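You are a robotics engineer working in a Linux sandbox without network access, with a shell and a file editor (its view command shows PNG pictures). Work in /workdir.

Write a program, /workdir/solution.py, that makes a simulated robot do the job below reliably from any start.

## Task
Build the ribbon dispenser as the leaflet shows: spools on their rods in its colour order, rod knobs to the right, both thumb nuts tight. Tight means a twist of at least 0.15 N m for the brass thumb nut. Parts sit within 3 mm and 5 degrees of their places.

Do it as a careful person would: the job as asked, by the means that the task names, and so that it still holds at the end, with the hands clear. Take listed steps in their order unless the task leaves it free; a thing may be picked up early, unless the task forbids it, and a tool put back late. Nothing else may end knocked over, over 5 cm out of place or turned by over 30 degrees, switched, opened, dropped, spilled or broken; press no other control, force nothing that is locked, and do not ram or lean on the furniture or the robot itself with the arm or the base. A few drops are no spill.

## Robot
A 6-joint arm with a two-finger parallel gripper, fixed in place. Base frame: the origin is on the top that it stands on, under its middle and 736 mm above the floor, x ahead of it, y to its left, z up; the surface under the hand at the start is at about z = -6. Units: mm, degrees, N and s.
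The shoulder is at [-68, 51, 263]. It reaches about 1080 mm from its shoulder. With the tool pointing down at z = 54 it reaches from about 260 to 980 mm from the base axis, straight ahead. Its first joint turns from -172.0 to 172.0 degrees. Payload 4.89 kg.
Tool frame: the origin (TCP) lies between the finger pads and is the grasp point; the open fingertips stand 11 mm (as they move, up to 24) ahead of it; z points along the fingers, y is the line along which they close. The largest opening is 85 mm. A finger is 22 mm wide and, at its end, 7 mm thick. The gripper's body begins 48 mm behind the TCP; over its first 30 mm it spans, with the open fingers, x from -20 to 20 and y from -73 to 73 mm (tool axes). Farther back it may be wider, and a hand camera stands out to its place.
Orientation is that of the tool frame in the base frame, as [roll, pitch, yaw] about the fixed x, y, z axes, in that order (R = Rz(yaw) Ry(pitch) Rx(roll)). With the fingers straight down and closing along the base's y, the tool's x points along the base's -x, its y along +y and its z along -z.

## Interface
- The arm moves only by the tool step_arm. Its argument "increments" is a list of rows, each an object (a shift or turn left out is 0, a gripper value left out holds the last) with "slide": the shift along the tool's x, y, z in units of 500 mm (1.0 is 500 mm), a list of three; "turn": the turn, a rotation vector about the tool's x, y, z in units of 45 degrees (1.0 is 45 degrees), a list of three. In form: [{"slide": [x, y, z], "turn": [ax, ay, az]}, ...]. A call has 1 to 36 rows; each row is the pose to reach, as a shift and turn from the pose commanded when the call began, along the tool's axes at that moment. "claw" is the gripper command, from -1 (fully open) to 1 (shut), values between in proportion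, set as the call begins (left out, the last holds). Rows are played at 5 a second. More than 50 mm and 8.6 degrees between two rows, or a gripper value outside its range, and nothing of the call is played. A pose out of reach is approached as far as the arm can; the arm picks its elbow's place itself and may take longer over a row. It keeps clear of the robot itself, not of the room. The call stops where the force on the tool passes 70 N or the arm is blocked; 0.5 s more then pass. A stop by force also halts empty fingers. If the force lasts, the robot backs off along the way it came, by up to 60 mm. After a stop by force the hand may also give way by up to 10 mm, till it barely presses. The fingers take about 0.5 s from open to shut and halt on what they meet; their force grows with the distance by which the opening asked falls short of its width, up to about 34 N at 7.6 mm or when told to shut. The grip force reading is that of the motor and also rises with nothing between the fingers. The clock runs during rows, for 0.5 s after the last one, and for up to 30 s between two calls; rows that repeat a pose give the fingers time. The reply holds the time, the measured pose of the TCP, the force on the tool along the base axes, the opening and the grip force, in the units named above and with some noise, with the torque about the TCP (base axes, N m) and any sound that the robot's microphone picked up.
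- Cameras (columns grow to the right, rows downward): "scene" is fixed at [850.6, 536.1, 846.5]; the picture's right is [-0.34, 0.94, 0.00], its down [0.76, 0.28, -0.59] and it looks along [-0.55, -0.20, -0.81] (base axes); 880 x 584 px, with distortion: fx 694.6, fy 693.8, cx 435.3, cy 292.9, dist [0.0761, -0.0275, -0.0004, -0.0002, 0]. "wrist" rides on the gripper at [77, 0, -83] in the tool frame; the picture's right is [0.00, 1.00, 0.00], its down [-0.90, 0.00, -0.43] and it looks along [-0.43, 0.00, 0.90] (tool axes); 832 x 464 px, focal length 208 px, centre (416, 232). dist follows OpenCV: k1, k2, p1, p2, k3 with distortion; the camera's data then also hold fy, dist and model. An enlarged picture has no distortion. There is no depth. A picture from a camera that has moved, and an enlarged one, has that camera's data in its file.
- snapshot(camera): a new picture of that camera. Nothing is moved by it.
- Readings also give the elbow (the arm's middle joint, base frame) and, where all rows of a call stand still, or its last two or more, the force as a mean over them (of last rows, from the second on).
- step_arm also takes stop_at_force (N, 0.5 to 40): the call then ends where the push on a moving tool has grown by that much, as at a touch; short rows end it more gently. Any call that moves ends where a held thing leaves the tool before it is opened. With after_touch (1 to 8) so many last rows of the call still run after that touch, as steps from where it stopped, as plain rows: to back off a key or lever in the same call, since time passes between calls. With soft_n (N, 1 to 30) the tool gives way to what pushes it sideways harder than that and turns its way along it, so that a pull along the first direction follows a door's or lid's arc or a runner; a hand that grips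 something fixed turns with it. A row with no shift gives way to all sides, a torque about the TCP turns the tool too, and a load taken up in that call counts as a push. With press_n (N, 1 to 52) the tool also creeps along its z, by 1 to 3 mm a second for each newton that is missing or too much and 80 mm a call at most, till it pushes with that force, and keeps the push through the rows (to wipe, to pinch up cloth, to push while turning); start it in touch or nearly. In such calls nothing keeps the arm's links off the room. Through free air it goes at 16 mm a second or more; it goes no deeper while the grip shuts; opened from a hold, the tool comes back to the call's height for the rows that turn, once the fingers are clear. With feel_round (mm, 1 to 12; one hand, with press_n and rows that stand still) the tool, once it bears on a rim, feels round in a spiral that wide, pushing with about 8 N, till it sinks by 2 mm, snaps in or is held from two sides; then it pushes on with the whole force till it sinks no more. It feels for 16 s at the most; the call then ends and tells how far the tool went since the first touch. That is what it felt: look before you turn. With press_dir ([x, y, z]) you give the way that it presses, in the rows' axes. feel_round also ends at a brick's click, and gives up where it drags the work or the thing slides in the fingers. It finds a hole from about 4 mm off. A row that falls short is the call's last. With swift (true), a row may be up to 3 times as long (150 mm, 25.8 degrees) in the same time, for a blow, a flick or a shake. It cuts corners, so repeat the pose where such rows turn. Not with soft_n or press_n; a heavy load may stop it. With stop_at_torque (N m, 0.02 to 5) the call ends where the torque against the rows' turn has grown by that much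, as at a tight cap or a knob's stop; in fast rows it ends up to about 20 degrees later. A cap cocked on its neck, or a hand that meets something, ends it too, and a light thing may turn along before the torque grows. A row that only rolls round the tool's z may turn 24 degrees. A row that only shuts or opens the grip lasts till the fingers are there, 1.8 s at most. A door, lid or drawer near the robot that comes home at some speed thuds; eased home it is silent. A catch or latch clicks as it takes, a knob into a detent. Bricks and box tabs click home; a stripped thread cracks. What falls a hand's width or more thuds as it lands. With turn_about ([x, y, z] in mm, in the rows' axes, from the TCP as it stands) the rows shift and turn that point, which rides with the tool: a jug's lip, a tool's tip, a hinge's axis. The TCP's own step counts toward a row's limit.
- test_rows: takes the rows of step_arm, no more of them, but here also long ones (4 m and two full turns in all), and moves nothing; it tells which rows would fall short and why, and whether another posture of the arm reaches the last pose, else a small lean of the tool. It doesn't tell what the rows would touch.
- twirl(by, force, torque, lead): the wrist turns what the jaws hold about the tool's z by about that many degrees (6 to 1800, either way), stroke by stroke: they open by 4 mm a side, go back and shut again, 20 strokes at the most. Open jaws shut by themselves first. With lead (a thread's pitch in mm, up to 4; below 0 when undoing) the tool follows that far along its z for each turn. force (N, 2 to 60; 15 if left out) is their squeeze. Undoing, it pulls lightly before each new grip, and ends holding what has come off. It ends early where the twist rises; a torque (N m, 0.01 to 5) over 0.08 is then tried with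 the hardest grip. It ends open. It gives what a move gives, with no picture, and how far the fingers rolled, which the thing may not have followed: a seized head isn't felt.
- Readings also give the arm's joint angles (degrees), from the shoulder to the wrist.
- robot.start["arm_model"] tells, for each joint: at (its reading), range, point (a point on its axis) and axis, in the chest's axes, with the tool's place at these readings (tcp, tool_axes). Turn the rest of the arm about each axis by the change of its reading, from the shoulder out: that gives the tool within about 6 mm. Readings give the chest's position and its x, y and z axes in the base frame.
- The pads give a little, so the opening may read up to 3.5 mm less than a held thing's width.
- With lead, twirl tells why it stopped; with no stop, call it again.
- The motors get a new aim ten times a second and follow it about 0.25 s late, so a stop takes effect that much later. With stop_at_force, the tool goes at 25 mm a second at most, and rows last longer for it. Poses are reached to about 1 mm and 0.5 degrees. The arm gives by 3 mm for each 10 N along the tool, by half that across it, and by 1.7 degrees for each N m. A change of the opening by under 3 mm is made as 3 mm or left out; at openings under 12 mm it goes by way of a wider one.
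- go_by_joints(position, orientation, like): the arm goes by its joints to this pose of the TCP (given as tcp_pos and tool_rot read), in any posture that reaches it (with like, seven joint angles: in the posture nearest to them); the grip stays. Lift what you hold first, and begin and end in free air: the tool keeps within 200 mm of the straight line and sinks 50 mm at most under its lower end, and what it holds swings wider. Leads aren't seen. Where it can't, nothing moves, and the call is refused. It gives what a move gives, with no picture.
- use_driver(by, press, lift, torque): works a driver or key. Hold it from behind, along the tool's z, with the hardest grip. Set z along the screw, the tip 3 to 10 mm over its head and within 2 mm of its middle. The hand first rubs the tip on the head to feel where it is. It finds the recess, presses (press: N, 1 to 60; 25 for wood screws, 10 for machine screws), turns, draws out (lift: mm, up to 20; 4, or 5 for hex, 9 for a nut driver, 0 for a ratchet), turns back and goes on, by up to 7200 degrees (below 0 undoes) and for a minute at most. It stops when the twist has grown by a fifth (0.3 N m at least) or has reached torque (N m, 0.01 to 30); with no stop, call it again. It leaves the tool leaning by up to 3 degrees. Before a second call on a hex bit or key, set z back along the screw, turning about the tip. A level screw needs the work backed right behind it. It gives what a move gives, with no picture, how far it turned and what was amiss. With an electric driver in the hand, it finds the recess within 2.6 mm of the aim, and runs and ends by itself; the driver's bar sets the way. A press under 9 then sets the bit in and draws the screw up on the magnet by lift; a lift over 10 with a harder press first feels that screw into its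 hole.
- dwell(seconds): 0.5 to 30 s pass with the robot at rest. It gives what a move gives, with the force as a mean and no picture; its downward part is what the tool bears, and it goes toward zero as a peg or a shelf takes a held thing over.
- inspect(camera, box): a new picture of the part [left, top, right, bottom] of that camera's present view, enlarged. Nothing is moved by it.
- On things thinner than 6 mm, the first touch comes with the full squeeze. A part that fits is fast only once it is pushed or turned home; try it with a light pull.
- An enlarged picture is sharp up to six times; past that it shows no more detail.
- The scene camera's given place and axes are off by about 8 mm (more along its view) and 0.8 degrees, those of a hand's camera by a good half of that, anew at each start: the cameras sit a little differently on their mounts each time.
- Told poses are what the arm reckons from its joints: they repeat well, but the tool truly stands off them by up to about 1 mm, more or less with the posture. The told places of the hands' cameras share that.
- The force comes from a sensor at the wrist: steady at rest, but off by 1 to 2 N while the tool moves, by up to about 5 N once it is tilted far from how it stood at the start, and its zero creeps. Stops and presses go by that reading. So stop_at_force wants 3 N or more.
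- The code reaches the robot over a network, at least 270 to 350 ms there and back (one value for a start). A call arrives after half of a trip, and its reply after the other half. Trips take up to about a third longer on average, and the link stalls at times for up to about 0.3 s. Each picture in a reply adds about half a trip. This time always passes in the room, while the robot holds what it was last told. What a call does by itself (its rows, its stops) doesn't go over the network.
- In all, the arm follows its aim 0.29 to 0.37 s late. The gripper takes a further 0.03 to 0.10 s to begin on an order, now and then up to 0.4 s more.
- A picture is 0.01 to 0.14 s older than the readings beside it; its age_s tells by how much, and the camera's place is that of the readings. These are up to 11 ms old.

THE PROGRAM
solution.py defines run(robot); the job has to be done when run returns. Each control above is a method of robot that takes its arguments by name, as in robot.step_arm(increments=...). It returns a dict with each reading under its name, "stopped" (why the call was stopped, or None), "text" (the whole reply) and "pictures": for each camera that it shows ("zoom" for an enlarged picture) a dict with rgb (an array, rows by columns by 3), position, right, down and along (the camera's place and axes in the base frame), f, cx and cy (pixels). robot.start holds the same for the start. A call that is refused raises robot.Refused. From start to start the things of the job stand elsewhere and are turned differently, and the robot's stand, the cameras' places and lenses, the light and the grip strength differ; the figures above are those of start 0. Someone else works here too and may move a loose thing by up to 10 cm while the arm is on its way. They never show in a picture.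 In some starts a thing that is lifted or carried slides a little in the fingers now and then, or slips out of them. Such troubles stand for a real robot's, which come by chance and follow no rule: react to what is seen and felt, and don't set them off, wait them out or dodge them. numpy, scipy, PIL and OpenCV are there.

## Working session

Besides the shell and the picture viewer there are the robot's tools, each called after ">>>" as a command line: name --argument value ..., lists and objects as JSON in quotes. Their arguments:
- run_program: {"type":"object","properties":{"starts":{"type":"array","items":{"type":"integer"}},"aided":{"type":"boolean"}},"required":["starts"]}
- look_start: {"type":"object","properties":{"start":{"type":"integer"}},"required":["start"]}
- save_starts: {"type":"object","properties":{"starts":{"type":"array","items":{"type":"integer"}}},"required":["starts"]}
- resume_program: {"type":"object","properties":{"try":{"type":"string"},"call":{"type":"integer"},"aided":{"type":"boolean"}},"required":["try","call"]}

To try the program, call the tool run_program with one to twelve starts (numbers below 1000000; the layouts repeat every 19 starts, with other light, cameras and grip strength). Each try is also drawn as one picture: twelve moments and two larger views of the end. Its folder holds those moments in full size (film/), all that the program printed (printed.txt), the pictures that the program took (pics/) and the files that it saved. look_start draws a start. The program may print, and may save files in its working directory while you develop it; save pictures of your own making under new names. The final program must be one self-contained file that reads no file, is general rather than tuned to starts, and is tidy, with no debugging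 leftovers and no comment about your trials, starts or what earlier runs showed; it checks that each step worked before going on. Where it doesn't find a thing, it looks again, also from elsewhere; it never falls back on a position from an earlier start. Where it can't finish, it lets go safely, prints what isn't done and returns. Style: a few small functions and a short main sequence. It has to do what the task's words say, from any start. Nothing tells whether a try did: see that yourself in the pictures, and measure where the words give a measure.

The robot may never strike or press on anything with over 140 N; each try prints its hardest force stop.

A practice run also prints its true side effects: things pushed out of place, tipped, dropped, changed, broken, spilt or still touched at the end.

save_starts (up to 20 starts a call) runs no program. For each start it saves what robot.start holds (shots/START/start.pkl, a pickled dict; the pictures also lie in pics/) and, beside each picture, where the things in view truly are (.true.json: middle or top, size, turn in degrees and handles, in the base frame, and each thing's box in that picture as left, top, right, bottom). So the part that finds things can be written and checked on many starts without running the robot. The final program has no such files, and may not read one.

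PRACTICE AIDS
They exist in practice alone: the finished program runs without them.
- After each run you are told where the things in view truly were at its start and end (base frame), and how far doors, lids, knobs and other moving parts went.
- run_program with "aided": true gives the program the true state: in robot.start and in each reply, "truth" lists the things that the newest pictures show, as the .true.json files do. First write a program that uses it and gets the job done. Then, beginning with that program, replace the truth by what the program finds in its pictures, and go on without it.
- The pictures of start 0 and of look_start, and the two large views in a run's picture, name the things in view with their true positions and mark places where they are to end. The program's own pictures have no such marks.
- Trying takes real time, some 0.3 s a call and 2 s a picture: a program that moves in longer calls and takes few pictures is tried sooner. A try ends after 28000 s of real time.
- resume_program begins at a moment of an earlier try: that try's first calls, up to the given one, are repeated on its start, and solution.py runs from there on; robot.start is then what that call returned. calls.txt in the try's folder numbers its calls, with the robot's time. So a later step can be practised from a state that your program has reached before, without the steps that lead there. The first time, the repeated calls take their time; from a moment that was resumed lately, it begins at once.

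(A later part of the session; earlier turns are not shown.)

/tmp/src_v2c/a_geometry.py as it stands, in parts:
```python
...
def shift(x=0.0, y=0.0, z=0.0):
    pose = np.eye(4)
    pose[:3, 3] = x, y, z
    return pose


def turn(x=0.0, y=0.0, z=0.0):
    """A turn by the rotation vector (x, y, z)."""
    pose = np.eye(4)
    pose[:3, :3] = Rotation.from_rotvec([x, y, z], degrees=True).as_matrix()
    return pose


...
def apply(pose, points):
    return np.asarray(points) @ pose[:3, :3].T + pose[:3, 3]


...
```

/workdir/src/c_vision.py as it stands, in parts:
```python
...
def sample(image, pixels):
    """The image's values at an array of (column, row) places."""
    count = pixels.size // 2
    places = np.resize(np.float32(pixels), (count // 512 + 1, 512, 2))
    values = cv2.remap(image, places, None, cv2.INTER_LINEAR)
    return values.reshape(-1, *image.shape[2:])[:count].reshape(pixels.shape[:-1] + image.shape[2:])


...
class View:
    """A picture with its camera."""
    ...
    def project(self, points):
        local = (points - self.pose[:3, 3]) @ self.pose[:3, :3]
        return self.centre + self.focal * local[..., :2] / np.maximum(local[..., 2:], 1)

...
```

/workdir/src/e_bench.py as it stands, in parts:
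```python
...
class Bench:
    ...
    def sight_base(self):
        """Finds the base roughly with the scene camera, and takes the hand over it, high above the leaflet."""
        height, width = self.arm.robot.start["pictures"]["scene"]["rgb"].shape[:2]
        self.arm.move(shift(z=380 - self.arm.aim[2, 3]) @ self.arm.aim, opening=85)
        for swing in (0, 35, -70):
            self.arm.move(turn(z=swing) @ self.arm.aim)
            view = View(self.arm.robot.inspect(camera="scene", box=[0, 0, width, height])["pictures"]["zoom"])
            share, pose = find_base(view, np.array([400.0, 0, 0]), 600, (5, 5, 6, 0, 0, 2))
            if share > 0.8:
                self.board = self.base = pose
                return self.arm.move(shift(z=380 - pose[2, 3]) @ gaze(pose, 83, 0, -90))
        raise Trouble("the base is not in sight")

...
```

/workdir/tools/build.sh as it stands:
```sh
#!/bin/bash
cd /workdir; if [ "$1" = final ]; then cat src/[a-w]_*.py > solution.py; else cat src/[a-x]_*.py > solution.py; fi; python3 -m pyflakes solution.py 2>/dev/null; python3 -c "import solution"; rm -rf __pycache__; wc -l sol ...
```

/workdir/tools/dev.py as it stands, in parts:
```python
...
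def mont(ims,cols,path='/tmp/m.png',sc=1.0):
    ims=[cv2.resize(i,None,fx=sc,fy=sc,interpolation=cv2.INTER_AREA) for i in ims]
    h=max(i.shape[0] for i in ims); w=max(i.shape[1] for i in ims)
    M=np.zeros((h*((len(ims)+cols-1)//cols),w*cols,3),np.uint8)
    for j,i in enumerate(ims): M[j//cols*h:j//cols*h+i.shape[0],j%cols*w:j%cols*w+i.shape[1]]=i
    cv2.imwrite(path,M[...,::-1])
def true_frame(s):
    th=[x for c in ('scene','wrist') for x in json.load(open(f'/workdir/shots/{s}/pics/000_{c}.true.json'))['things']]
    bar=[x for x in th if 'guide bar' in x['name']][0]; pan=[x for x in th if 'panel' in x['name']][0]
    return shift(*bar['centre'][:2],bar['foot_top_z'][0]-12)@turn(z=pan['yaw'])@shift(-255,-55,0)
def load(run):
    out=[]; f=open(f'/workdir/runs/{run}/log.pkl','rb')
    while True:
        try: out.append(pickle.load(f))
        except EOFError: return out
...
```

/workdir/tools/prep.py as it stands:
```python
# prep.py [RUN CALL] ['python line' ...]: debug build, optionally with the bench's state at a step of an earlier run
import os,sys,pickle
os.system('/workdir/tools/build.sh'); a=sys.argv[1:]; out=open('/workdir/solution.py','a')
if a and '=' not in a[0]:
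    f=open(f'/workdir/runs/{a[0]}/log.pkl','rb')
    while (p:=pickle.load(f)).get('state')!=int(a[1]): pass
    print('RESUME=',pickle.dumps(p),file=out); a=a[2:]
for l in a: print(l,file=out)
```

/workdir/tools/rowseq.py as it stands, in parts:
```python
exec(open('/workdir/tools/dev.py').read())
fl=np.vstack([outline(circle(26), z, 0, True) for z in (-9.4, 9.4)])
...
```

View /tmp/m.png

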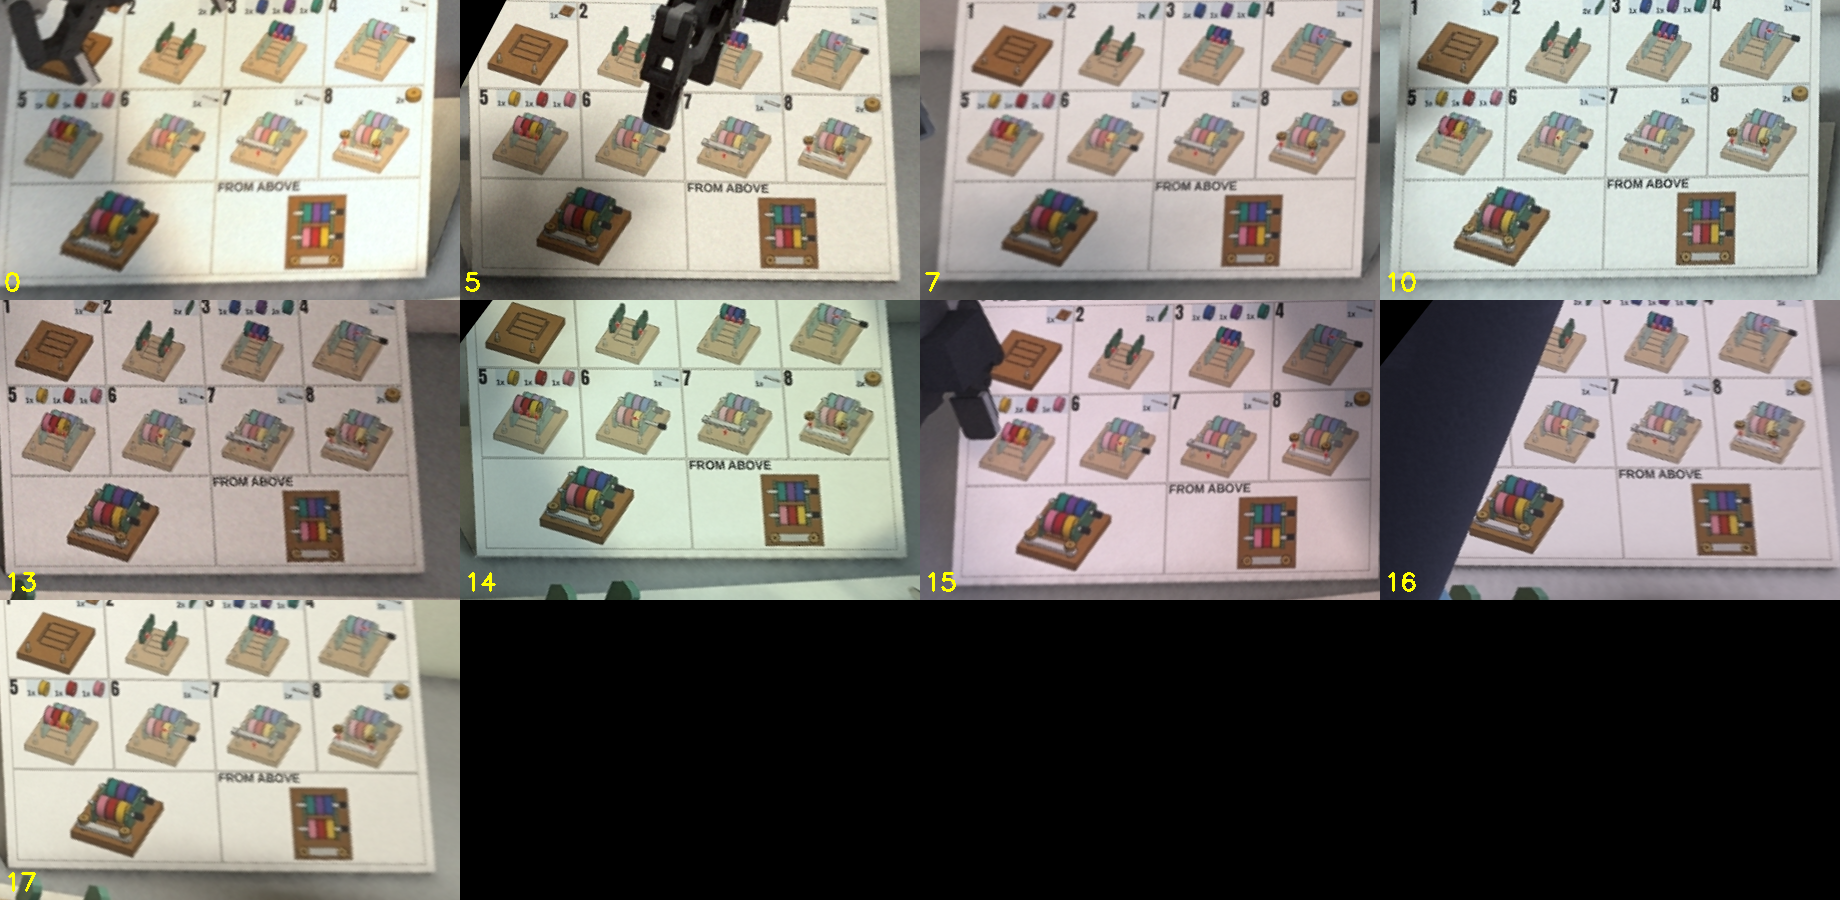

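```bash
cd /workdir && python3 - <<'E'
exec(open('/workdir/tools/dev.py').read())
ims=[]
for s in (1,2,3,4,6,8,9,11,12,18):
    im=cv2.imread(f'/workdir/shots/{s}/pics/000_scene.png')[...,::-1].copy()
    p=pickle.load(open(f'/workdir/shots/{s}/start.pkl','rb'))['pictures']['scene']
    F=true_frame(s)@shift(70,265,127)@shift(0,-35,0)@turn(x=65)
    v=View(p)
    xs=np.arange(-230,230,1.0); ys=np.arange(130,-170,-1.0)
    P=apply(F,np.dstack([*np.meshgrid(xs,ys),np.zeros((len(ys),len(xs)))]))
    o=sample(im,v.project(P)).copy(); cv2.putText(o,str(s),(4,290),0,0.8,(255,255,0),2); ims.append(o)
mont(ims,4,sc=1)
E
```

```text
(no output)
```

View /tmp/m.png

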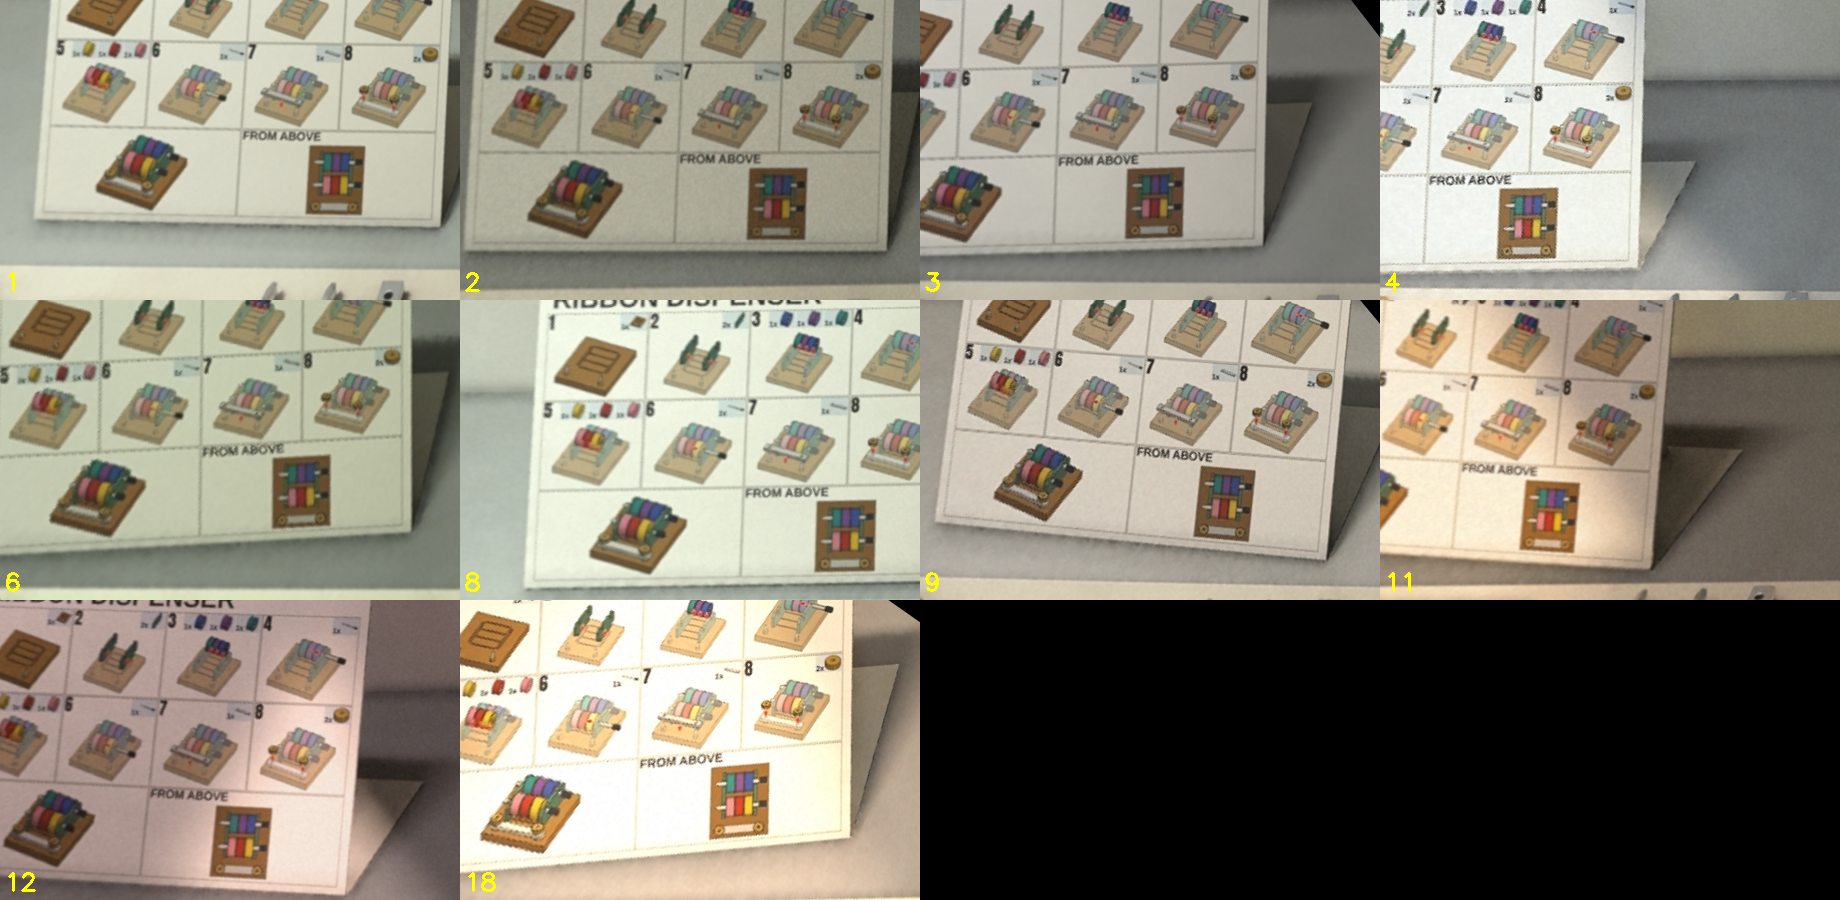

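```bash
cd /workdir && python3 tools/prep.py && df -h /workdir | tail -1
```

```text
1567 solution.py
/dev/vda        252G  7.0G   75G   9% /
```

>>> run_program --starts '[110,132,216,321,401,510]'

```text
start 110: the program ran to its end; ended at 1221 s after 565 calls; force stops 0; side effects: none; picture: runs/039_start110/film.png
truly, at the start (base frame, mm): green side panel middle [337.0, 195.0, 34.0], turned 5.0 degrees; green side panel middle [392.0, 199.0, 34.0], turned 5.0 degrees; spool rod middle [681.0, 214.0, 19.0], turned -175.0 degrees; spool rod middle [736.0, 218.0, 19.0], turned -175.0 degrees; pink ribbon spool middle [317.0, 73.0, 13.0], turned 5.0 degrees; red ribbon spool middle [770.0, 74.0, 13.0], turned -176.0 degrees; yellow ribbon spool middle [689.0, 3.0, 13.0], turned 5.0 degrees; teal ribbon spool middle [438.0, -62.0, 12.0], turned 171.0 degrees; purple ribbon spool middle [687.0, 88.0, 13.0], turned 5.0 degrees; blue ribbon spool middle [398.0, 73.0, 13.0], turned -81.0 degrees; guide bar middle [791.0, 227.0, 19.0], turned 95.0 degrees; brass thumb nut middle [505.0, 15.0, 10.0], turned -133.0 degrees; brass thumb nut middle [624.0, -12.0, 10.0], turned 91.0 degrees
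truly, at the end (base frame, mm): green side panel middle [499.0, 166.0, 40.0], turned 5.0 degrees; green side panel middle [580.0, 172.0, 40.0], turned 4.0 degrees; spool rod middle [543.0, 200.0, 55.0], turned -85.0 degrees; spool rod middle [548.0, 140.0, 55.0], turned -85.0 degrees; pink ribbon spool middle [520.0, 138.0, 54.0], turned -85.0 degrees; red ribbon spool middle [542.0, 140.0, 54.0], turned -86.0 degrees; yellow ribbon spool middle [564.0, 141.0, 54.0], turned 94.0 degrees; teal ribbon spool middle [515.0, 197.0, 54.0], turned 95.0 degrees; purple ribbon spool middle [537.0, 199.0, 54.0], turned 94.0 degrees; blue ribbon spool middle [560.0, 201.0, 54.0], turned 94.0 degrees; guide bar middle [548.0, 83.0, 37.0], turned 5.0 degrees; brass thumb nut middle [497.0, 78.0, 49.0], turned -136.0 degrees; brass thumb nut middle [597.0, 86.0, 49.0], turned 84.0 degrees; dispenser base middle [541.0, 152.0, 27.0], turned 5.0 degrees; cream work board middle [543.0, 127.0, 7.0], turned 5.0 degrees; leaflet middle [619.0, 435.0, 129.0], turned -1.0 degrees
The dispenser is built.

start 132: the program ran to its end; ended at 1456 s after 672 calls; force stops 0; side effects: none; picture: runs/039_start132/film.png
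truly, at the start (base frame, mm): green side panel middle [134.0, 352.0, 30.0], turned 40.0 degrees; green side panel middle [176.0, 388.0, 30.0], turned 40.0 degrees; spool rod middle [402.0, 569.0, 16.0], turned -140.0 degrees; spool rod middle [444.0, 604.0, 16.0], turned -140.0 degrees; pink ribbon spool middle [189.0, 242.0, 10.0], turned 40.0 degrees; red ribbon spool middle [552.0, 507.0, 10.0], turned 166.0 degrees; yellow ribbon spool middle [532.0, 402.0, 10.0], turned 40.0 degrees; teal ribbon spool middle [324.0, 223.0, 10.0], turned 35.0 degrees; purple ribbon spool middle [480.0, 470.0, 10.0], turned 40.0 degrees; blue ribbon spool middle [262.0, 290.0, 10.0], turned 177.0 degrees; guide bar middle [484.0, 643.0, 15.0], turned 130.0 degrees; brass thumb nut middle [387.0, 260.0, 6.0], turned 52.0 degrees; brass thumb nut middle [475.0, 356.0, 6.0], turned -73.0 degrees
truly, at the end (base frame, mm): green side panel middle [283.0, 423.0, 36.0], turned 39.0 degrees; green side panel middle [346.0, 474.0, 36.0], turned 39.0 degrees; spool rod middle [301.0, 476.0, 52.0], turned -51.0 degrees; spool rod middle [338.0, 429.0, 52.0], turned -51.0 degrees; pink ribbon spool middle [317.0, 411.0, 50.0], turned 129.0 degrees; red ribbon spool middle [334.0, 425.0, 50.0], turned 129.0 degrees; yellow ribbon spool middle [351.0, 439.0, 50.0], turned 129.0 degrees; teal ribbon spool middle [278.0, 457.0, 50.0], turned -51.0 degrees; purple ribbon spool middle [296.0, 472.0, 50.0], turned -51.0 degrees; blue ribbon spool middle [313.0, 485.0, 50.0], turned -51.0 degrees; guide bar middle [370.0, 381.0, 33.0], turned 40.0 degrees; brass thumb nut middle [409.0, 413.0, 45.0], turned 28.0 degrees; brass thumb nut middle [332.0, 349.0, 45.0], turned -89.0 degrees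; dispenser base middle [326.0, 435.0, 24.0], turned 39.0 degrees; cream work board middle [342.0, 418.0, 4.0], turned 40.0 degrees; leaflet middle [149.0, 653.0, 125.0], turned 44.0 degrees
guide bar: a move was stopped (stopped in row 5: the held thing left the tool; the commanded pose is now the measured one).
left nut: the part is not in the fingers.
The dispenser is built.

start 216: the program ran to its end; ended at 1222 s after 577 calls; force stops 0; side effects: none; picture: runs/039_start216/film.png
truly, at the start (base frame, mm): green side panel middle [350.0, -111.0, 38.0], turned -48.0 degrees; green side panel middle [388.0, -151.0, 38.0], turned -48.0 degrees; spool rod middle [576.0, -371.0, 23.0], turned 132.0 degrees; spool rod middle [614.0, -411.0, 23.0], turned 132.0 degrees; pink ribbon spool middle [242.0, -170.0, 17.0], turned -48.0 degrees; red ribbon spool middle [545.0, -523.0, 17.0], turned -48.0 degrees; yellow ribbon spool middle [414.0, -506.0, 17.0], turned -48.0 degrees; teal ribbon spool middle [217.0, -297.0, 17.0], turned 18.0 degrees; purple ribbon spool middle [481.0, -453.0, 17.0], turned -48.0 degrees; blue ribbon spool middle [306.0, -233.0, 17.0], turned -48.0 degrees; guide bar middle [654.0, -450.0, 23.0], turned 42.0 degrees; brass thumb nut middle [290.0, -349.0, 14.0], turned -132.0 degrees; brass thumb nut middle [394.0, -438.0, 14.0], turned 46.0 degrees; dispenser base middle [441.0, -299.0, 31.0], turned -48.0 degrees; cream work board middle [423.0, -316.0, 11.0], turned -48.0 degrees
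truly, at the end (base frame, mm): green side panel middle [427.0, -257.0, 44.0], turned -48.0 degrees; green side panel middle [481.0, -317.0, 44.0], turned -48.0 degrees; spool rod middle [480.0, -270.0, 59.0], turned -138.0 degrees; spool rod middle [435.0, -310.0, 59.0], turned -138.0 degrees; pink ribbon spool middle [417.0, -290.0, 57.0], turned -138.0 degrees; red ribbon spool middle [432.0, -306.0, 57.0], turned 42.0 degrees; yellow ribbon spool middle [447.0, -323.0, 57.0], turned 42.0 degrees; teal ribbon spool middle [461.0, -249.0, 57.0], turned 42.0 degrees; purple ribbon spool middle [476.0, -266.0, 57.0], turned 42.0 degrees; blue ribbon spool middle [490.0, -282.0, 57.0], turned -138.0 degrees; guide bar middle [389.0, -345.0, 40.0], turned -48.0 degrees; brass thumb nut middle [423.0, -382.0, 52.0], turned -142.0 degrees; brass thumb nut middle [356.0, -308.0, 52.0], turned 30.0 degrees; dispenser base middle [441.0, -298.0, 31.0], turned -48.0 degrees; cream work board middle [423.0, -315.0, 11.0], turned -48.0 degrees; leaflet middle [597.0, -40.0, 133.0], turned -46.0 degrees
The dispenser is built.

start 321: the program ran to its end; ended at 1516 s after 689 calls; force stops 0; side effects: none; picture: runs/039_start321/film.png
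truly, at the start (base frame, mm): green side panel middle [318.0, 121.0, 35.0], turned -5.0 degrees; green side panel middle [373.0, 116.0, 35.0], turned -5.0 degrees; spool rod middle [660.0, 80.0, 21.0], turned 175.0 degrees; spool rod middle [715.0, 75.0, 21.0], turned 175.0 degrees; pink ribbon spool middle [277.0, 4.0, 15.0], turned -5.0 degrees; red ribbon spool middle [739.0, -54.0, 15.0], turned -5.0 degrees; yellow ribbon spool middle [617.0, -122.0, 15.0], turned -122.0 degrees; teal ribbon spool middle [281.0, -138.0, 14.0], turned -92.0 degrees; purple ribbon spool middle [644.0, -45.0, 15.0], turned -5.0 degrees; blue ribbon spool middle [366.0, -73.0, 15.0], turned 66.0 degrees; guide bar middle [771.0, 74.0, 20.0], turned 85.0 degrees; brass thumb nut middle [448.0, -96.0, 11.0], turned 44.0 degrees; brass thumb nut middle [548.0, -135.0, 11.0], turned 98.0 degrees; dispenser base middle [512.0, 43.0, 29.0], turned -5.0 degrees; cream work board middle [509.0, 18.0, 9.0], turned -5.0 degrees
truly, at the end (base frame, mm): green side panel middle [472.0, 64.0, 41.0], turned -6.0 degrees; green side panel middle [553.0, 56.0, 41.0], turned -6.0 degrees; spool rod middle [522.0, 89.0, 57.0], turned -96.0 degrees; spool rod middle [521.0, 28.0, 57.0], turned -95.0 degrees; pink ribbon spool middle [490.0, 31.0, 55.0], turned 84.0 degrees; red ribbon spool middle [512.0, 29.0, 55.0], turned 84.0 degrees; yellow ribbon spool middle [535.0, 27.0, 55.0], turned -96.0 degrees; teal ribbon spool middle [494.0, 92.0, 55.0], turned 84.0 degrees; purple ribbon spool middle [516.0, 89.0, 55.0], turned -96.0 degrees; blue ribbon spool middle [538.0, 87.0, 55.0], turned 84.0 degrees; guide bar middle [505.0, -27.0, 38.0], turned -6.0 degrees; brass thumb nut middle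 [454.0, -22.0, 50.0], turned 29.0 degrees; brass thumb nut middle [554.0, -32.0, 50.0], turned 82.0 degrees; dispenser base middle [511.0, 43.0, 29.0], turned -6.0 degrees; cream work board middle [510.0, 18.0, 9.0], turned -5.0 degrees; leaflet middle [536.0, 338.0, 130.0], turned 5.0 degrees
right nut: the nut does not get tight.
Not done: pink spool, rod of the pink spool's row

start 401: the program ran to its end; ended at 1259 s after 633 calls; force stops 0; side effects: none; picture: runs/039_start401/film.png
truly, at the start (base frame, mm): green side panel middle [134.0, 360.0, 29.0], turned 43.0 degrees; green side panel middle [174.0, 397.0, 29.0], turned 43.0 degrees; spool rod middle [391.0, 588.0, 14.0], turned -137.0 degrees; spool rod middle [431.0, 626.0, 14.0], turned -137.0 degrees; pink ribbon spool middle [194.0, 252.0, 8.0], turned 43.0 degrees; red ribbon spool middle [543.0, 558.0, 8.0], turned 43.0 degrees; yellow ribbon spool middle [503.0, 417.0, 8.0], turned 154.0 degrees; teal ribbon spool middle [294.0, 173.0, 8.0], turned -9.0 degrees; purple ribbon spool middle [474.0, 493.0, 8.0], turned 43.0 degrees; blue ribbon spool middle [275.0, 291.0, 8.0], turned 18.0 degrees; guide bar middle [469.0, 667.0, 14.0], turned 133.0 degrees; brass thumb nut middle [372.0, 333.0, 5.0], turned -105.0 degrees; brass thumb nut middle [443.0, 333.0, 5.0], turned -145.0 degrees; dispenser base middle [321.0, 453.0, 22.0], turned 43.0 degrees; cream work board middle [338.0, 434.0, 2.0], turned 43.0 degrees; leaflet middle [174.0, 695.0, 124.0], turned 42.0 degrees
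truly, at the end (base frame, mm): green side panel middle [279.0, 438.0, 35.0], turned 43.0 degrees; green side panel middle [338.0, 493.0, 35.0], turned 43.0 degrees; spool rod middle [291.0, 490.0, 50.0], turned -47.0 degrees; spool rod middle [333.0, 447.0, 50.0], turned -47.0 degrees; pink ribbon spool middle [313.0, 428.0, 49.0], turned 133.0 degrees; red ribbon spool middle [329.0, 443.0, 49.0], turned 133.0 degrees; yellow ribbon spool middle [345.0, 458.0, 49.0], turned 133.0 degrees; teal ribbon spool middle [272.0, 473.0, 49.0], turned -47.0 degrees; purple ribbon spool middle [288.0, 487.0, 49.0], turned 133.0 degrees; blue ribbon spool middle [304.0, 503.0, 49.0], turned 133.0 degrees; guide bar middle [369.0, 401.0, 32.0], turned -137.0 degrees; brass thumb nut middle [331.0, 367.0, 44.0], turned -93.0 degrees; brass thumb nut middle [405.0, 436.0, 44.0], turned -152.0 degrees; dispenser base middle [320.0, 453.0, 22.0], turned 43.0 degrees; cream work board middle [338.0, 434.0, 2.0], turned 43.0 degrees; leaflet middle [174.0, 695.0, 124.0], turned 42.0 degrees
guide bar: a move was stopped (stopped in row 10: the held thing left the tool; the commanded pose is now the measured one).
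The dispenser is built.

start 510: the program ran to its end; ended at 1216 s after 572 calls; force stops 0; side effects: none; picture: runs/039_start510/film.png
truly, at the start (base frame, mm): green side panel middle [352.0, 179.0, 29.0], turned -1.0 degrees; green side panel middle [407.0, 178.0, 29.0], turned -1.0 degrees; spool rod middle [696.0, 163.0, 14.0], turned 179.0 degrees; spool rod middle [751.0, 162.0, 14.0], turned 179.0 degrees; pink ribbon spool middle [319.0, 60.0, 8.0], turned -1.0 degrees; red ribbon spool middle [784.0, 35.0, 8.0], turned -1.0 degrees; yellow ribbon spool middle [644.0, -61.0, 8.0], turned 25.0 degrees; teal ribbon spool middle [415.0, -84.0, 7.0], turned 92.0 degrees; purple ribbon spool middle [689.0, 37.0, 8.0], turned -1.0 degrees; blue ribbon spool middle [416.0, 26.0, 8.0], turned -157.0 degrees; guide bar middle [807.0, 165.0, 13.0], turned 89.0 degrees; brass thumb nut middle [535.0, -32.0, 4.0], turned 159.0 degrees; brass thumb nut middle [583.0, -35.0, 4.0], turned -1.0 degrees; dispenser base middle [551.0, 115.0, 22.0], turned -1.0 degrees; cream work board middle [550.0, 90.0, 2.0], turned -1.0 degrees; leaflet middle [572.0, 403.0, 124.0], turned 1.0 degrees
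truly, at the end (base frame, mm): green side panel middle [510.0, 134.0, 35.0], turned -1.0 degrees; green side panel middle [591.0, 132.0, 35.0], turned -2.0 degrees; spool rod middle [557.0, 162.0, 50.0], turned -91.0 degrees; spool rod middle [554.0, 103.0, 50.0], turned -92.0 degrees; pink ribbon spool middle [528.0, 103.0, 48.0], turned 89.0 degrees; red ribbon spool middle [550.0, 103.0, 48.0], turned 89.0 degrees; yellow ribbon spool middle [572.0, 102.0, 48.0], turned 89.0 degrees; teal ribbon spool middle [528.0, 163.0, 48.0], turned -91.0 degrees; purple ribbon spool middle [551.0, 162.0, 48.0], turned -91.0 degrees; blue ribbon spool middle [574.0, 162.0, 48.0], turned -91.0 degrees; guide bar middle [549.0, 45.0, 31.0], turned 179.0 degrees; brass thumb nut middle [499.0, 47.0, 43.0], turned 144.0 degrees; brass thumb nut middle [599.0, 44.0, 43.0], turned -18.0 degrees; dispenser base middle [550.0, 116.0, 22.0], turned -1.0 degrees; cream work board middle [550.0, 90.0, 2.0], turned -1.0 degrees; leaflet middle [572.0, 403.0, 124.0], turned 1.0 degrees
The dispenser is built.
```

```bash
cd /workdir; ls runs/039_start321; python3 tools/ev.py runs/039_*; n=$(grep -n "STEP fit_nut" runs/039_start321/debug.txt | head -1 | cut -d: -f1); tail -n +$n runs/039_start321/debug.txt | tr -s ' ' | grep -v "grip<screw\|roll<tighten" | cut -c1-170 | awk '!/ screw_down<fit_nut/' | head -150
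```

```text
calls.txt
debug.txt
film
film.png
log.pkl
pics
printed.txt
solution.py
039_start110  rods 1.7,-1.1,0.2 1.5,-1.4,0.3 1.1,-1.3,0.7 1.6,-1.3,0.6->[0.5, 0.4] spools [1.1, -1.1, 1.4, -1.2] | tight 0.30 0.30 | min misfit 0.59 | feel 2
039_start132  rods 1.,-1.6,-0.6 1.5,-1.1,-0.4 -1.5,-3.9,-1.0 1.1,-1.1,1.2 -0.9,-3.6,-1.7 1.6,-1.,0.3->[1.0, 0.4] spools [0.9, -1.1, 1.3, -1.2] | tight 0.33 0.29 | min misfit 0.48 | feel 0
039_start216  rods 1.9,-0.8,-1.1 1.6,-1.2,-0.1 2.5,0.,-0.6 1.1,-2.,-0.3 1.9,-1.1,-0.0->[-0.1, -0.1] spools [0.8, -2.6, 1.5, -1.7] | tight 0.35 0.38 | min misfit 0.64 | feel 0
039_start321  rods 2.4,-0.2,0.9 1.3,-1.3,-0.2 1.3,-1.4,0.2 2.4,-0.3,6.2 1.4,-1.5,0.7 3.8,1.2,0.6->[0.5, 6.0] spools [1.3, -1.4, 3.8, 1.2] | tight 0.26 0.27 | min misfit 0.36 | feel 1
039_start401  rods 1.2,-1.6,-1.2 1.5,-1.1,0.2 4.4,1.6,2.0 1.4,-1.2,-0.7 4.1,1.5,2.6 1.4,-1.2,-0.0->[-1.7, 0.2] spools [1.4, -1.2, 1.4, -1.2] | tight 0.31 0.30 | min misfit 0.48 | feel 1
039_start510  rods 1.9,-0.8,-0.2 1.9,-0.8,-0.4 2.1,1.1,1.8 0.3,-0.7,-0.1 3.5,0.9,1.0 1.4,-1.2,-0.7->[0.0, -1.0] spools [0.4, -0.7, 1.3, -1.3] | tight 0.30 0.34 | min misfit 0.52 | feel 0
STEP fit_nut 11 call 427
 #430 t879 travel<views_of [ 28.6 -188.4 241.1] F [ 1.3 -0.8 -0.3] Tz 0.05 op 84.9 
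 SURVEY v111 nut[ -52 -144] nut[ 53 -174]
 PICK nut grip 0 [ -51.6 -143.8 29.7] [290. -0. 0. 0.]
 #433 t890 travel<hover_over [ -51.7 -143.3 84.5] F [ 1.3 -0.8 -0.4] Tz 0.02 op 41.6 
 FIT v112 hover_over<pick 0.98 [ -52.1 -143.6 7.5] d [-0.4 0.3 0. 0. 0. -0. ] 
 #435 t892 pick<pick [ -51.6 -143.4 80.1] F [ 1.2 -0.7 0.1] Tz 0.01 op 41.6 
 #436 t895 move_exactly<pick [ -51.7 -143.9 29.9] F [ 1.4 -0.6 -0.2] Tz 0.01 op 41.6 
 #437 t897 grip<pick [ -51.7 -143.8 29.9] F [ 1. -0.5 -0.2] Tz 0.01 op 25.3 
 FIT v113 pick<pick 0.98 [ -52.1 -143.6 7.5] d [-0. -0.3 0. 0. -0. 0. ] 
 #440 t902 carry<fit_nut [-49.2 -69.8 89.7] F [ 1.1 -1.4 -0.3] Tz 0.02 op 25.3 
 FIT v114 look_at_held<carry 0.82 [-49.6 -69.5 67.3] d [ 0. -0.1 0. -0. 0. -0. ] 
 FIT v114 look_at_held<carry 0.92 [-50.4 -67.8 65.7] d [-1. -0.1 1.6 -0. -2.1 -0. ] 
 FIT v115 look_at_base<fit_nut 0.89 [-0.6 1. 25.2] d [-0.5 0.3 0.2 0. 0. -0.3] 
 #443 t905 move_exactly<guide [-49.9 -70.2 84.4] F [ 1.8 -1.1 -1.2] Tz -0.01 op 25.3 
 #444 t907 lower<insert [-49.8 -70.2 80.1] F [ 1.3 -0.9 0.4] Tz 0.0 op 25.3 STOP
 #445 t911 insert<fit_nut [-50.5 -69.6 74.8] F [-0.1 -1.1 0.2] Tz 0.0 op 25.3 STOP the tool went since the first touch: [-0.8, 0.9, -5.3] stopped in row 2: it sank and be
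 #446 t917 roll<screw_down [-50.5 -68.9 73.8] F [ 1. -0.6 -1.5] Tz 0.01 op 25.3 
 #448 t922 roll<screw_down [-50.3 -69.1 74.3] F [ 1.2 -0.6 -0.4] Tz -0.01 op 30.8 
 #451 t935 roll<screw_down [-50.6 -69.5 73.5] F [ 0.7 -0.5 -0.2] Tz 0.01 op 26.5 
 #453 t940 roll<screw_down [-50.6 -69.3 73.1] F [ 1.1 -0.6 -0.7] Tz 0.01 op 31.3 
 #456 t948 roll<screw_down [-50.6 -69.6 72.3] F [ 1.1 -1.3 -0.2] Tz 0.03 op 25.3 
 #458 t953 roll<screw_down [-50.2 -69.5 72.2] F [ 1.3 -0.5 -0.6] Tz 0.01 op 30.8 
 #461 t966 roll<screw_down [-50.3 -69.6 71.5] F [ 1. -0.8 -0.4] Tz 0.03 op 26.5 
 #463 t970 roll<screw_down [-50.2 -69.2 72.3] F [ 1.3 -0.8 -0.8] Tz 0.01 op 31.3 
 #466 t983 roll<screw_down [-50.5 -69.7 71.3] F [ 1. -0.7 -0.2] Tz -0.01 op 25.3 
 #468 t988 roll<screw_down [-50.7 -69.9 71.1] F [ 1.3 -0.9 -0.5] Tz 0.0 op 30.8 
 #471 t1001 roll<screw_down [-51. -69.9 70.4] F [ 1.6 0.3 -0.2] Tz 0.0 op 25.3 
 #473 t1006 roll<screw_down [-50.9 -69.7 70.2] F [ 0.9 -0.2 -0.4] Tz 0.0 op 31.3 
 #476 t1015 roll<screw_down [-50.6 -69.7 69.6] F [ 0.2 -1.2 -0.5] Tz 0.02 op 26.5 
 #478 t1020 roll<screw_down [-50.4 -69.5 69.4] F [ 0.9 -0.5 -0.9] Tz 0.01 op 30.8 
 #481 t1032 roll<screw_down [-50.7 -69.5 68.8] F [ 1.3 -0.9 -0.2] Tz 0.01 op 25.3 
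 #483 t1037 roll<screw_down [-50.5 -69.4 68.6] F [ 0.3 -0.7 -0.6] Tz 0.01 op 31.3 
 #486 t1042 roll<screw_down [-50.7 -69.5 68.7] F [ 1. -1.2 -0.4] Tz -0.04 op 25.3 STOP stopped in row 4: the torque grew by the amount asked; the commanded pose is now th
 #488 t1045 roll<screw_down [-50.6 -69.5 68.6] F [ 1.4 -1. -0.9] Tz 0.0 op 30.8 
 TIGHT 0.26 zero 0.0 19.8
 #508 t1070 grip<release [-50.8 -69.3 68.5] F [ 0.9 -0.6 -0.5] Tz 0.02 op 30.8 
 #509 t1073 release<fit_nut [-50.6 -69.7 128.8] F [ 1. -0.6 -0.8] Tz -0.01 op 30.8 
 FIT v116 misfit<confirm 0.86 [-50.9 -69.3 46.8] d [ 0.2 -0.4 0. -0. -0. -0. ] 
STEP fit_nut 12 call 509
 #512 t1079 travel<views_of [ 135.1 -213.3 241.2] F [ 1.2 -1.1 0. ] Tz 0.03 op 84.9 
 SURVEY v117 nut[ 52 -174]
 PICK nut grip 0 [ 52.3 -174.5 29.7] [300. -0. 0. 0.]
 #515 t1089 travel<hover_over [ 52.3 -173.8 84.9] F [ 0.9 -0.5 0. ] Tz 0.02 op 42.1 
 FIT v118 hover_over<pick 1.00 [ 51.7 -174.2 7.5] d [-0.5 0.3 0. 0. 0. 0. ] 
 #517 t1092 pick<pick [ 51.5 -174.5 80.6] F [ 0.7 -0.7 -0.1] Tz 0.02 op 42.1 
 #518 t1095 move_exactly<pick [ 51.5 -174.4 30.3] F [ 0.7 -0.7 -0.1] Tz 0.02 op 42.1 
 #519 t1098 grip<pick [ 51.5 -174.3 29.3] F [ 1.1 -0.9 -0.2] Tz 0.01 op 26.5 
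 FIT v119 pick<pick 0.94 [ 51.3 -174.3 7.7] d [-0.2 -0.2 0.2 0. -0. 0. ] 
 #522 t1102 carry<fit_nut [ 49.7 -68.2 88.2] F [ 0.6 -1.2 -1.1] Tz 0.02 op 26.5 
 FIT v120 look_at_held<carry 0.84 [ 49.6 -68.5 66.4] d [ 0. 0. 0. -0. -0. -0.] 
 FIT v120 look_at_held<carry 0.88 [ 48.5 -66.6 64.1] d [-1.1 0. 2.4 0. -3. -0. ] 
 FIT v121 look_at_base<fit_nut 0.91 [-0.9 0.1 25. ] d [-0.3 -1. 0. 0. 0. -0.2] 
 #525 t1106 move_exactly<guide [ 49.4 -69.7 81.6] F [ 1.1 -0.9 -0.9] Tz 0.01 op 26.5 
 #526 t1107 move_exactly<guide [ 49.4 -69.7 82.4] F [ 1.3 -0.7 -1. ] Tz 0.02 op 26.5 
 #527 t1109 lower<insert [ 49.1 -70. 74.2] F [ 1.3 -1.4 -2.9] Tz 0.02 op 26.5 STOP
 #528 t1114 roll<screw_down [ 49.1 -70.4 73.3] F [ 1. -0.9 -3.5] Tz 0.03 op 26.5 
 #530 t1119 roll<screw_down [ 49.3 -70.1 74.1] F [ 0.4 -0.7 -0.4] Tz 0.01 op 31.5 
 #533 t1132 roll<screw_down [ 49.1 -70.4 73.2] F [ 0.2 -0.6 -0.8] Tz 0.02 op 25.3 
 #535 t1137 roll<screw_down [ 49.2 -70.3 72.8] F [ 0.9 -0.8 -0.9] Tz 0.01 op 30.8 
 #538 t1150 roll<screw_down [ 49.1 -70.4 72.1] F [ 0.9 -0.7 -1.2] Tz 0.02 op 26.5 
 #540 t1155 roll<screw_down [ 49.3 -70.3 71.9] F [ 0.7 -1.2 -0.6] Tz 0.01 op 31.3 
 #543 t1167 roll<screw_down [ 49.3 -70.3 71.4] F [ 0.5 -1. -0.8] Tz 0.04 op 25.3 
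 #545 t1172 roll<screw_down [ 49.6 -70.1 71.3] F [ 0.9 -0.7 -1. ] Tz 0.01 op 31.3 
 #548 t1186 roll<screw_down [ 49.4 -70.1 70.4] F [ 0.5 -0.9 -1.1] Tz 0.02 op 26.5 
 #550 t1190 roll<screw_down [ 49.7 -69.8 70.2] F [ 0.5 -0.8 -0.8] Tz 0.01 op 31.3 
 #553 t1203 roll<screw_down [ 49.4 -70. 69.5] F [ 1. -0.8 -0.5] Tz 0.01 op 25.3 
 #555 t1208 roll<screw_down [ 49.2 -69.6 69.2] F [ 0.5 -0.9 -0.6] Tz 0.02 op 30.8 
 #558 t1220 roll<screw_down [ 48.9 -70.2 69.3] F [ 2.4 -3.5 -0.9] Tz 0.03 op 25.3 
 #560 t1225 roll<screw_down [ 48.3 -69.5 69. ] F [ 0.9 -0.4 -0.8] Tz 0.01 op 31.3 
 #563 t1239 roll<screw_down [ 49.1 -69.8 68.6] F [ 1. -0.7 -0.7] Tz -0.01 op 25.3 
 #565 t1244 roll<screw_down [ 48.8 -69.7 68.4] F [ 0.5 -0.5 -0.7] Tz 0.02 op 30.8 
 #568 t1259 roll<screw_down [ 48.7 -70.5 68.1] F [ 0.9 -0.7 -0.5] Tz 0.03 op 25.5 
 #570 t1264 roll<screw_down [ 48.8 -70.2 67.8] F [ 0.4 -1.1 -1.3] Tz 0.03 op 31.5 
 #573 t1277 roll<screw_down [ 49. -70.5 67.2] F [ 1.3 -0.6 -1. ] Tz -0.02 op 26.0 
 #575 t1282 roll<screw_down [ 48.8 -70.3 66.9] F [ 0.6 -0.5 -1.1] Tz 0.01 op 30.8 
 #578 t1296 roll<screw_down [ 48.8 -70.4 65.9] F [ 1.2 -0.9 -1. ] Tz -0.02 op 26.0 
 #580 t1301 roll<screw_down [ 48.8 -70.1 66.3] F [ 0.4 -0.7 -0.9] Tz 0.01 op 30.8 
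 #583 t1314 roll<screw_down [ 49.3 -70. 64.8] F [ 1.4 -1.2 -0.7] Tz 0.01 op 26.0 
 #585 t1319 roll<screw_down [ 49.5 -69.8 64.5] F [ 1.1 -0.8 -1.2] Tz 0.01 op 30.8 
 #588 t1334 roll<screw_down [ 49.7 -69.7 63.9] F [ 1.5 -0.8 -1.1] Tz 0.0 op 26.0 
 #590 t1339 roll<screw_down [ 49.2 -69.9 64.3] F [ 0.7 -0.9 -0.7] Tz 0.01 op 30.8 
 #593 t1352 roll<screw_down [ 49.2 -70.1 63.9] F [ 1.5 -1.3 -1.2] Tz 0.01 op 26.0 
 #595 t1357 roll<screw_down [ 49.2 -70. 63.6] F [ 1.1 -1.2 -1.4] Tz 0.02 op 30.8 
PRINT right nut: the nut does not get tight.
 #598 t1366 grip<release [ 49.5 -69.7 64.3] F [ 0.5 -0.7 -1.6] Tz 0.03 op 33.1 
 #599 t1369 release<let_go [ 49. -70. 124.2] F [ 0.6 -0.9 -1.5] Tz 0.01 op 33.6 
STEP fit_nut 12 call 599
 #601 t1376 travel<views_of [137.8 -93.1 241.5] F [ 0.7 -0.9 -0.6] Tz 0.02 op 85.1 
 SURVEY v122
 #604 t1383 travel<views_of [ 93.6 -81.5 164.1] F [ 0.5 -1.6 -0.3] Tz 0.03 op 85.1 
 #607 t1387 travel<views_of [144.3 -94.5 135.7] F [-0.1 -1.8 1.6] Tz -0.02 op 85.1 
 #610 t1393 travel<views_of [ 24.7 -162.3 112.2] F [ 1.5 -1. 0.2] Tz 0.21 op 85.1 
 EXAMINE v123 nut [ 49. -71. 47.] h-15 [0. 0. 1.] true
 PICK nut grip 0 [ 48.6 -70.6 69. ] [300.5 -0. 0. 0. ]
 #613 t1411 travel<hover_over [ 41.5 -96.7 150.2] F [ 1.2 -0.5 -1.3] Tz 0.06 op 42.1 
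 #614 t1414 travel<hover_over [ 48.6 -70.6 124.1] F [ 1.1 -0.6 -1.1] Tz 0.02 op 42.1 
 FIT v126 hover_over<pick 0.89 [ 48.4 -70.9 47.1] d [-0.1 -0.3 0.3 0.1 0. -0. ] 
 #616 t1417 pick<pick [ 48.4 -70.4 119.8] F [ 1.1 -0.6 -0.7] Tz 0.03 op 42.1 
 #617 t1420 move_exactly<pick [ 48.8 -71.2 69.5] F [ 1.1 -0.8 -1.1] Tz 0.02 op 42.1 
 #618 t1422 grip<pick [ 48.9 -71.5 69.7] F [ 2.7 -2.8 -0.6] Tz 0.11 op 25.3 
 FIT v127 pick<pick 0.84 [ 48.3 -71.1 47.1] d [ 0.1 -0.2 -0.1 0.1 -0. -0. ] 
 #620 t1424 roll<screw_down [ 48.8 -71.3 69.7] F [ 1.6 -0.7 -0.6] Tz 0.06 op 25.3 STOP stopped in row 2: the torque grew by the amount asked; the commanded pose is now th
 #622 t1426 roll<screw_down [ 48.8 -71.4 69.7] F [ 0.8 -0.6 -0.8] Tz 0.02 op 31.5 
 TIGHT 0.27 zero 0.02 20.1
 #642 t1451 grip<release [ 48.9 -71.4 69.6] F [ 0.6 -1.3 -1.2] Tz 0.03 op 31.5 
 #643 t1454 release<fit_nut [ 49. -71.6 129.3] F [ 0.9 -1.6 -1.4] Tz 0.0 op 31.5 
 FIT v128 misfit<confirm 0.89 [ 48.3 -70.4 46.5] d [-0. -0.7 0. 0.1 0.1 -0. ] 
 #645 t1459 travel<centre_row [ 89. 46.7 123.6] F [ 0.8 -2. -0.1] Tz 0.0 op 31.5 
 FIT v129 look_at_base<centre_row 0.76 [-0.1 -0.4 25. ] d [ 0.8 -0.5 -0. 0. 0. -0.3] 
 FIT v130 misfit<centre_row 0.90 [-20.7 47.1 51.6] d [-0.1 0.3 2.4 -0.1 1. -0. ] 
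 FIT v131 misfit<centre_row 0.88 [23.5 46.8 51.6] d [-0.2 0.4 -0.3 -0.1 0.3 0. ] 
 FIT v132 misfit<centre_row 0.60 [11.6 46.8 52.8] d [-6.2 -0.4 -0.1 0. 0.5 0.1] 
 #650 t1466 move_exactly<centre_row [76. 46.1 67.5] F [-0. -2. -0.3] Tz -0.02 op 31.5 
 #651 t1467 grip<centre_row [76.1 46. 67.6] F [ 0.2 -2.2 0.1] Tz 0.01 op 16.8 
 #652 t1470 nudge<centre_row [66. 45.6 67.6] F [ 1.9 -1.9 1.3] Tz -0.01 op 16.8 
 #653 t1471 nudge<centre_row [69.9 45.5 67.5] F [ 0.1 -1.5 0. ] Tz -0.01 op 16.8 
 #654 t1473 grip<release [69.9 45.5 67.5] F [ 0.2 -1.6 -0.3] Tz 0.0 op 24.8 
 #655 t1476 release<centre_row [ 90.3 45.3 123.9] F [ 0.3 -1.7 -1.1] Tz -0.01 op 24.8 
 #656 t1479 travel<centre_row [ 90.3 45.5 123. ] F [ 0.2 -1.9 -0.3] Tz -0.02 op 31.5 
 FIT v133 look_at_base<centre_row 0.79 [ 0. -0.3 25.1] d [ 0.1 0.1 0.1 0. 0. -0. ] 
 FIT v134 misfit<centre_row 0.89 [-21.7 47. 51.8] d [-0.1 0.1 1.4 -0.1 1. -0. ] 
 FIT v135 misfit<centre_row 0.88 [22.5 46.3 51.9] d [-0.2 -0.2 -1.5 0.1 0.4 0. ] 
 FIT v136 misfit<centre_row 0.73 [ 6.2 46.4 53.1] d [-0.7 0.3 -0.1 0. 0.1 -0.3] 
 #661 t1484 travel<centre_row [ 89.7 -14.5 123.5] F [ 0.7 -1.8 0.1] Tz 0.0 op 31.5 
 FIT v137 look_at_base<centre_row 0.77 [-0.2 -0.2 25. ] d [-0.2 0.1 -0. 0. 0. -0.1] 
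 FIT v138 misfit<centre_row 0.96 [-20. -13.3 51.5] d [-0.1 -0.3 3.8 0. 1. -0. ] 
 FIT v139 misfit<centre_row 0.95 [ 24.3 -13.3 51.7] d [-0.2 0.2 1.2 -0.1 0.5 -0. ] 
 FIT v140 misfit<centre_row 0.36 [ 5.2 -13.3 52.9] d [-0.6 0. -0. -0. -0.1 0.4] 
STEP inspect_work 13 call 661
 #666 t1489 travel<inspect_work [ 59.8 -7.3 175.6] F [ 0.8 -1.1 -0.3] Tz 0.03 op 85.1 
 FIT v141 look_at_base<inspect_work 0.95 [-0.2 -0.1 24.9] d [ 0. 0.1 -0.1 0. 0. 0.1] 
 FIT v142 misfit<inspect_work 0.86 [40.3 16.7 37.3] d [-0.2 -0.2 -0.1 -0. 0. -0.1] 
 FIT v143 misfit<inspect_work 0.92 [-40.6 17.4 37.2] d [-0.1 -0.1 -0.2 0.1 0.2 -0. ] 
 FIT v144 misfit<inspect_work 0.83 [-21.9 47.2 51.5] d [-0.1 0.1 1.3 0. 0.2 -0. ] 
 FIT v145 misfit<inspect_work 0.72 [ 0.4 46.1 51.5] d [-0.1 -0.8 0.1 0.3 0.2 -0. ] 
 FIT v146 misfit<inspect_work 0.83 [22.4 46.7 51.5] d [-0.1 0. -1.4 -0. -0.1 -0. ] 
 FIT v147 misfit<inspect_work 0.44 [ 5.8 46.9 52.9] d [-0.5 -0. 0. -0. -0.1 -0. ] 
 FIT v148 misfit<inspect_work 0.93 [-20. -13. 51.5] d [-0.1 -0. 3.8 0.3 0.3 0. ] 
 FIT v149 misfit<inspect_work 0.88 [ 2.4 -12.6 51.5] d [-0.2 0.6 2.7 0.1 0.2 0. ] 
 FIT v150 misfit<inspect_work 0.93 [ 24.4 -13.3 51.6] d [-0.2 0.1 1.2 -0.1 -0. 0. ] 
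 FIT v151 misfit<inspect_work 0.60 [ 10.7 -13.3 52.8] d [-6. 0.1 -0. -0. 0.2 0.4] 
 FIT v152 misfit<inspect_work 0.99 [ 0.1 -69.7 34.5] d [-1. -0.5 0.1 -0.3 -0. 0.1] 
 FIT v153 misfit<inspect_work 0.89 [-51. -69.6 46.4] d [-0.1 -0.2 -0. -0.1 0.1 0. ] 
 FIT v154 misfit<inspect_work 0.89 [ 49.1 -70.7 46.4] d [ 0.1 -0.1 0. 0. -0. 0. ] 
 #681 t1504 travel<inspect_work [ 7. 60.5 175.4] F [ 0.7 -1.2 -1.4] Tz -0.02 op 85.1 
 FIT v155 look_at_base<inspect_work 0.94 [-0.5 0.1 25.1] d [-0.3 0.2 0.1 0. 0. 0. ] 
 FIT v156 misfit<inspect_work 0.89 [-20.3 -12.7 51.7] d [-0.1 -0. 3.8 0.1 0.2 0. ] 
 FIT v157 misfit<inspect_work 0.67 [ 10.4 -12.9 53.1] d [-6. -0.1 -0. -0. 0.4 0.3] 
 #685 t1512 travel<inspect_work [ -6.4 -50.6 175.7] F [ 1.9 -0.7 -0.8] Tz 0.12 op 85.1 
```

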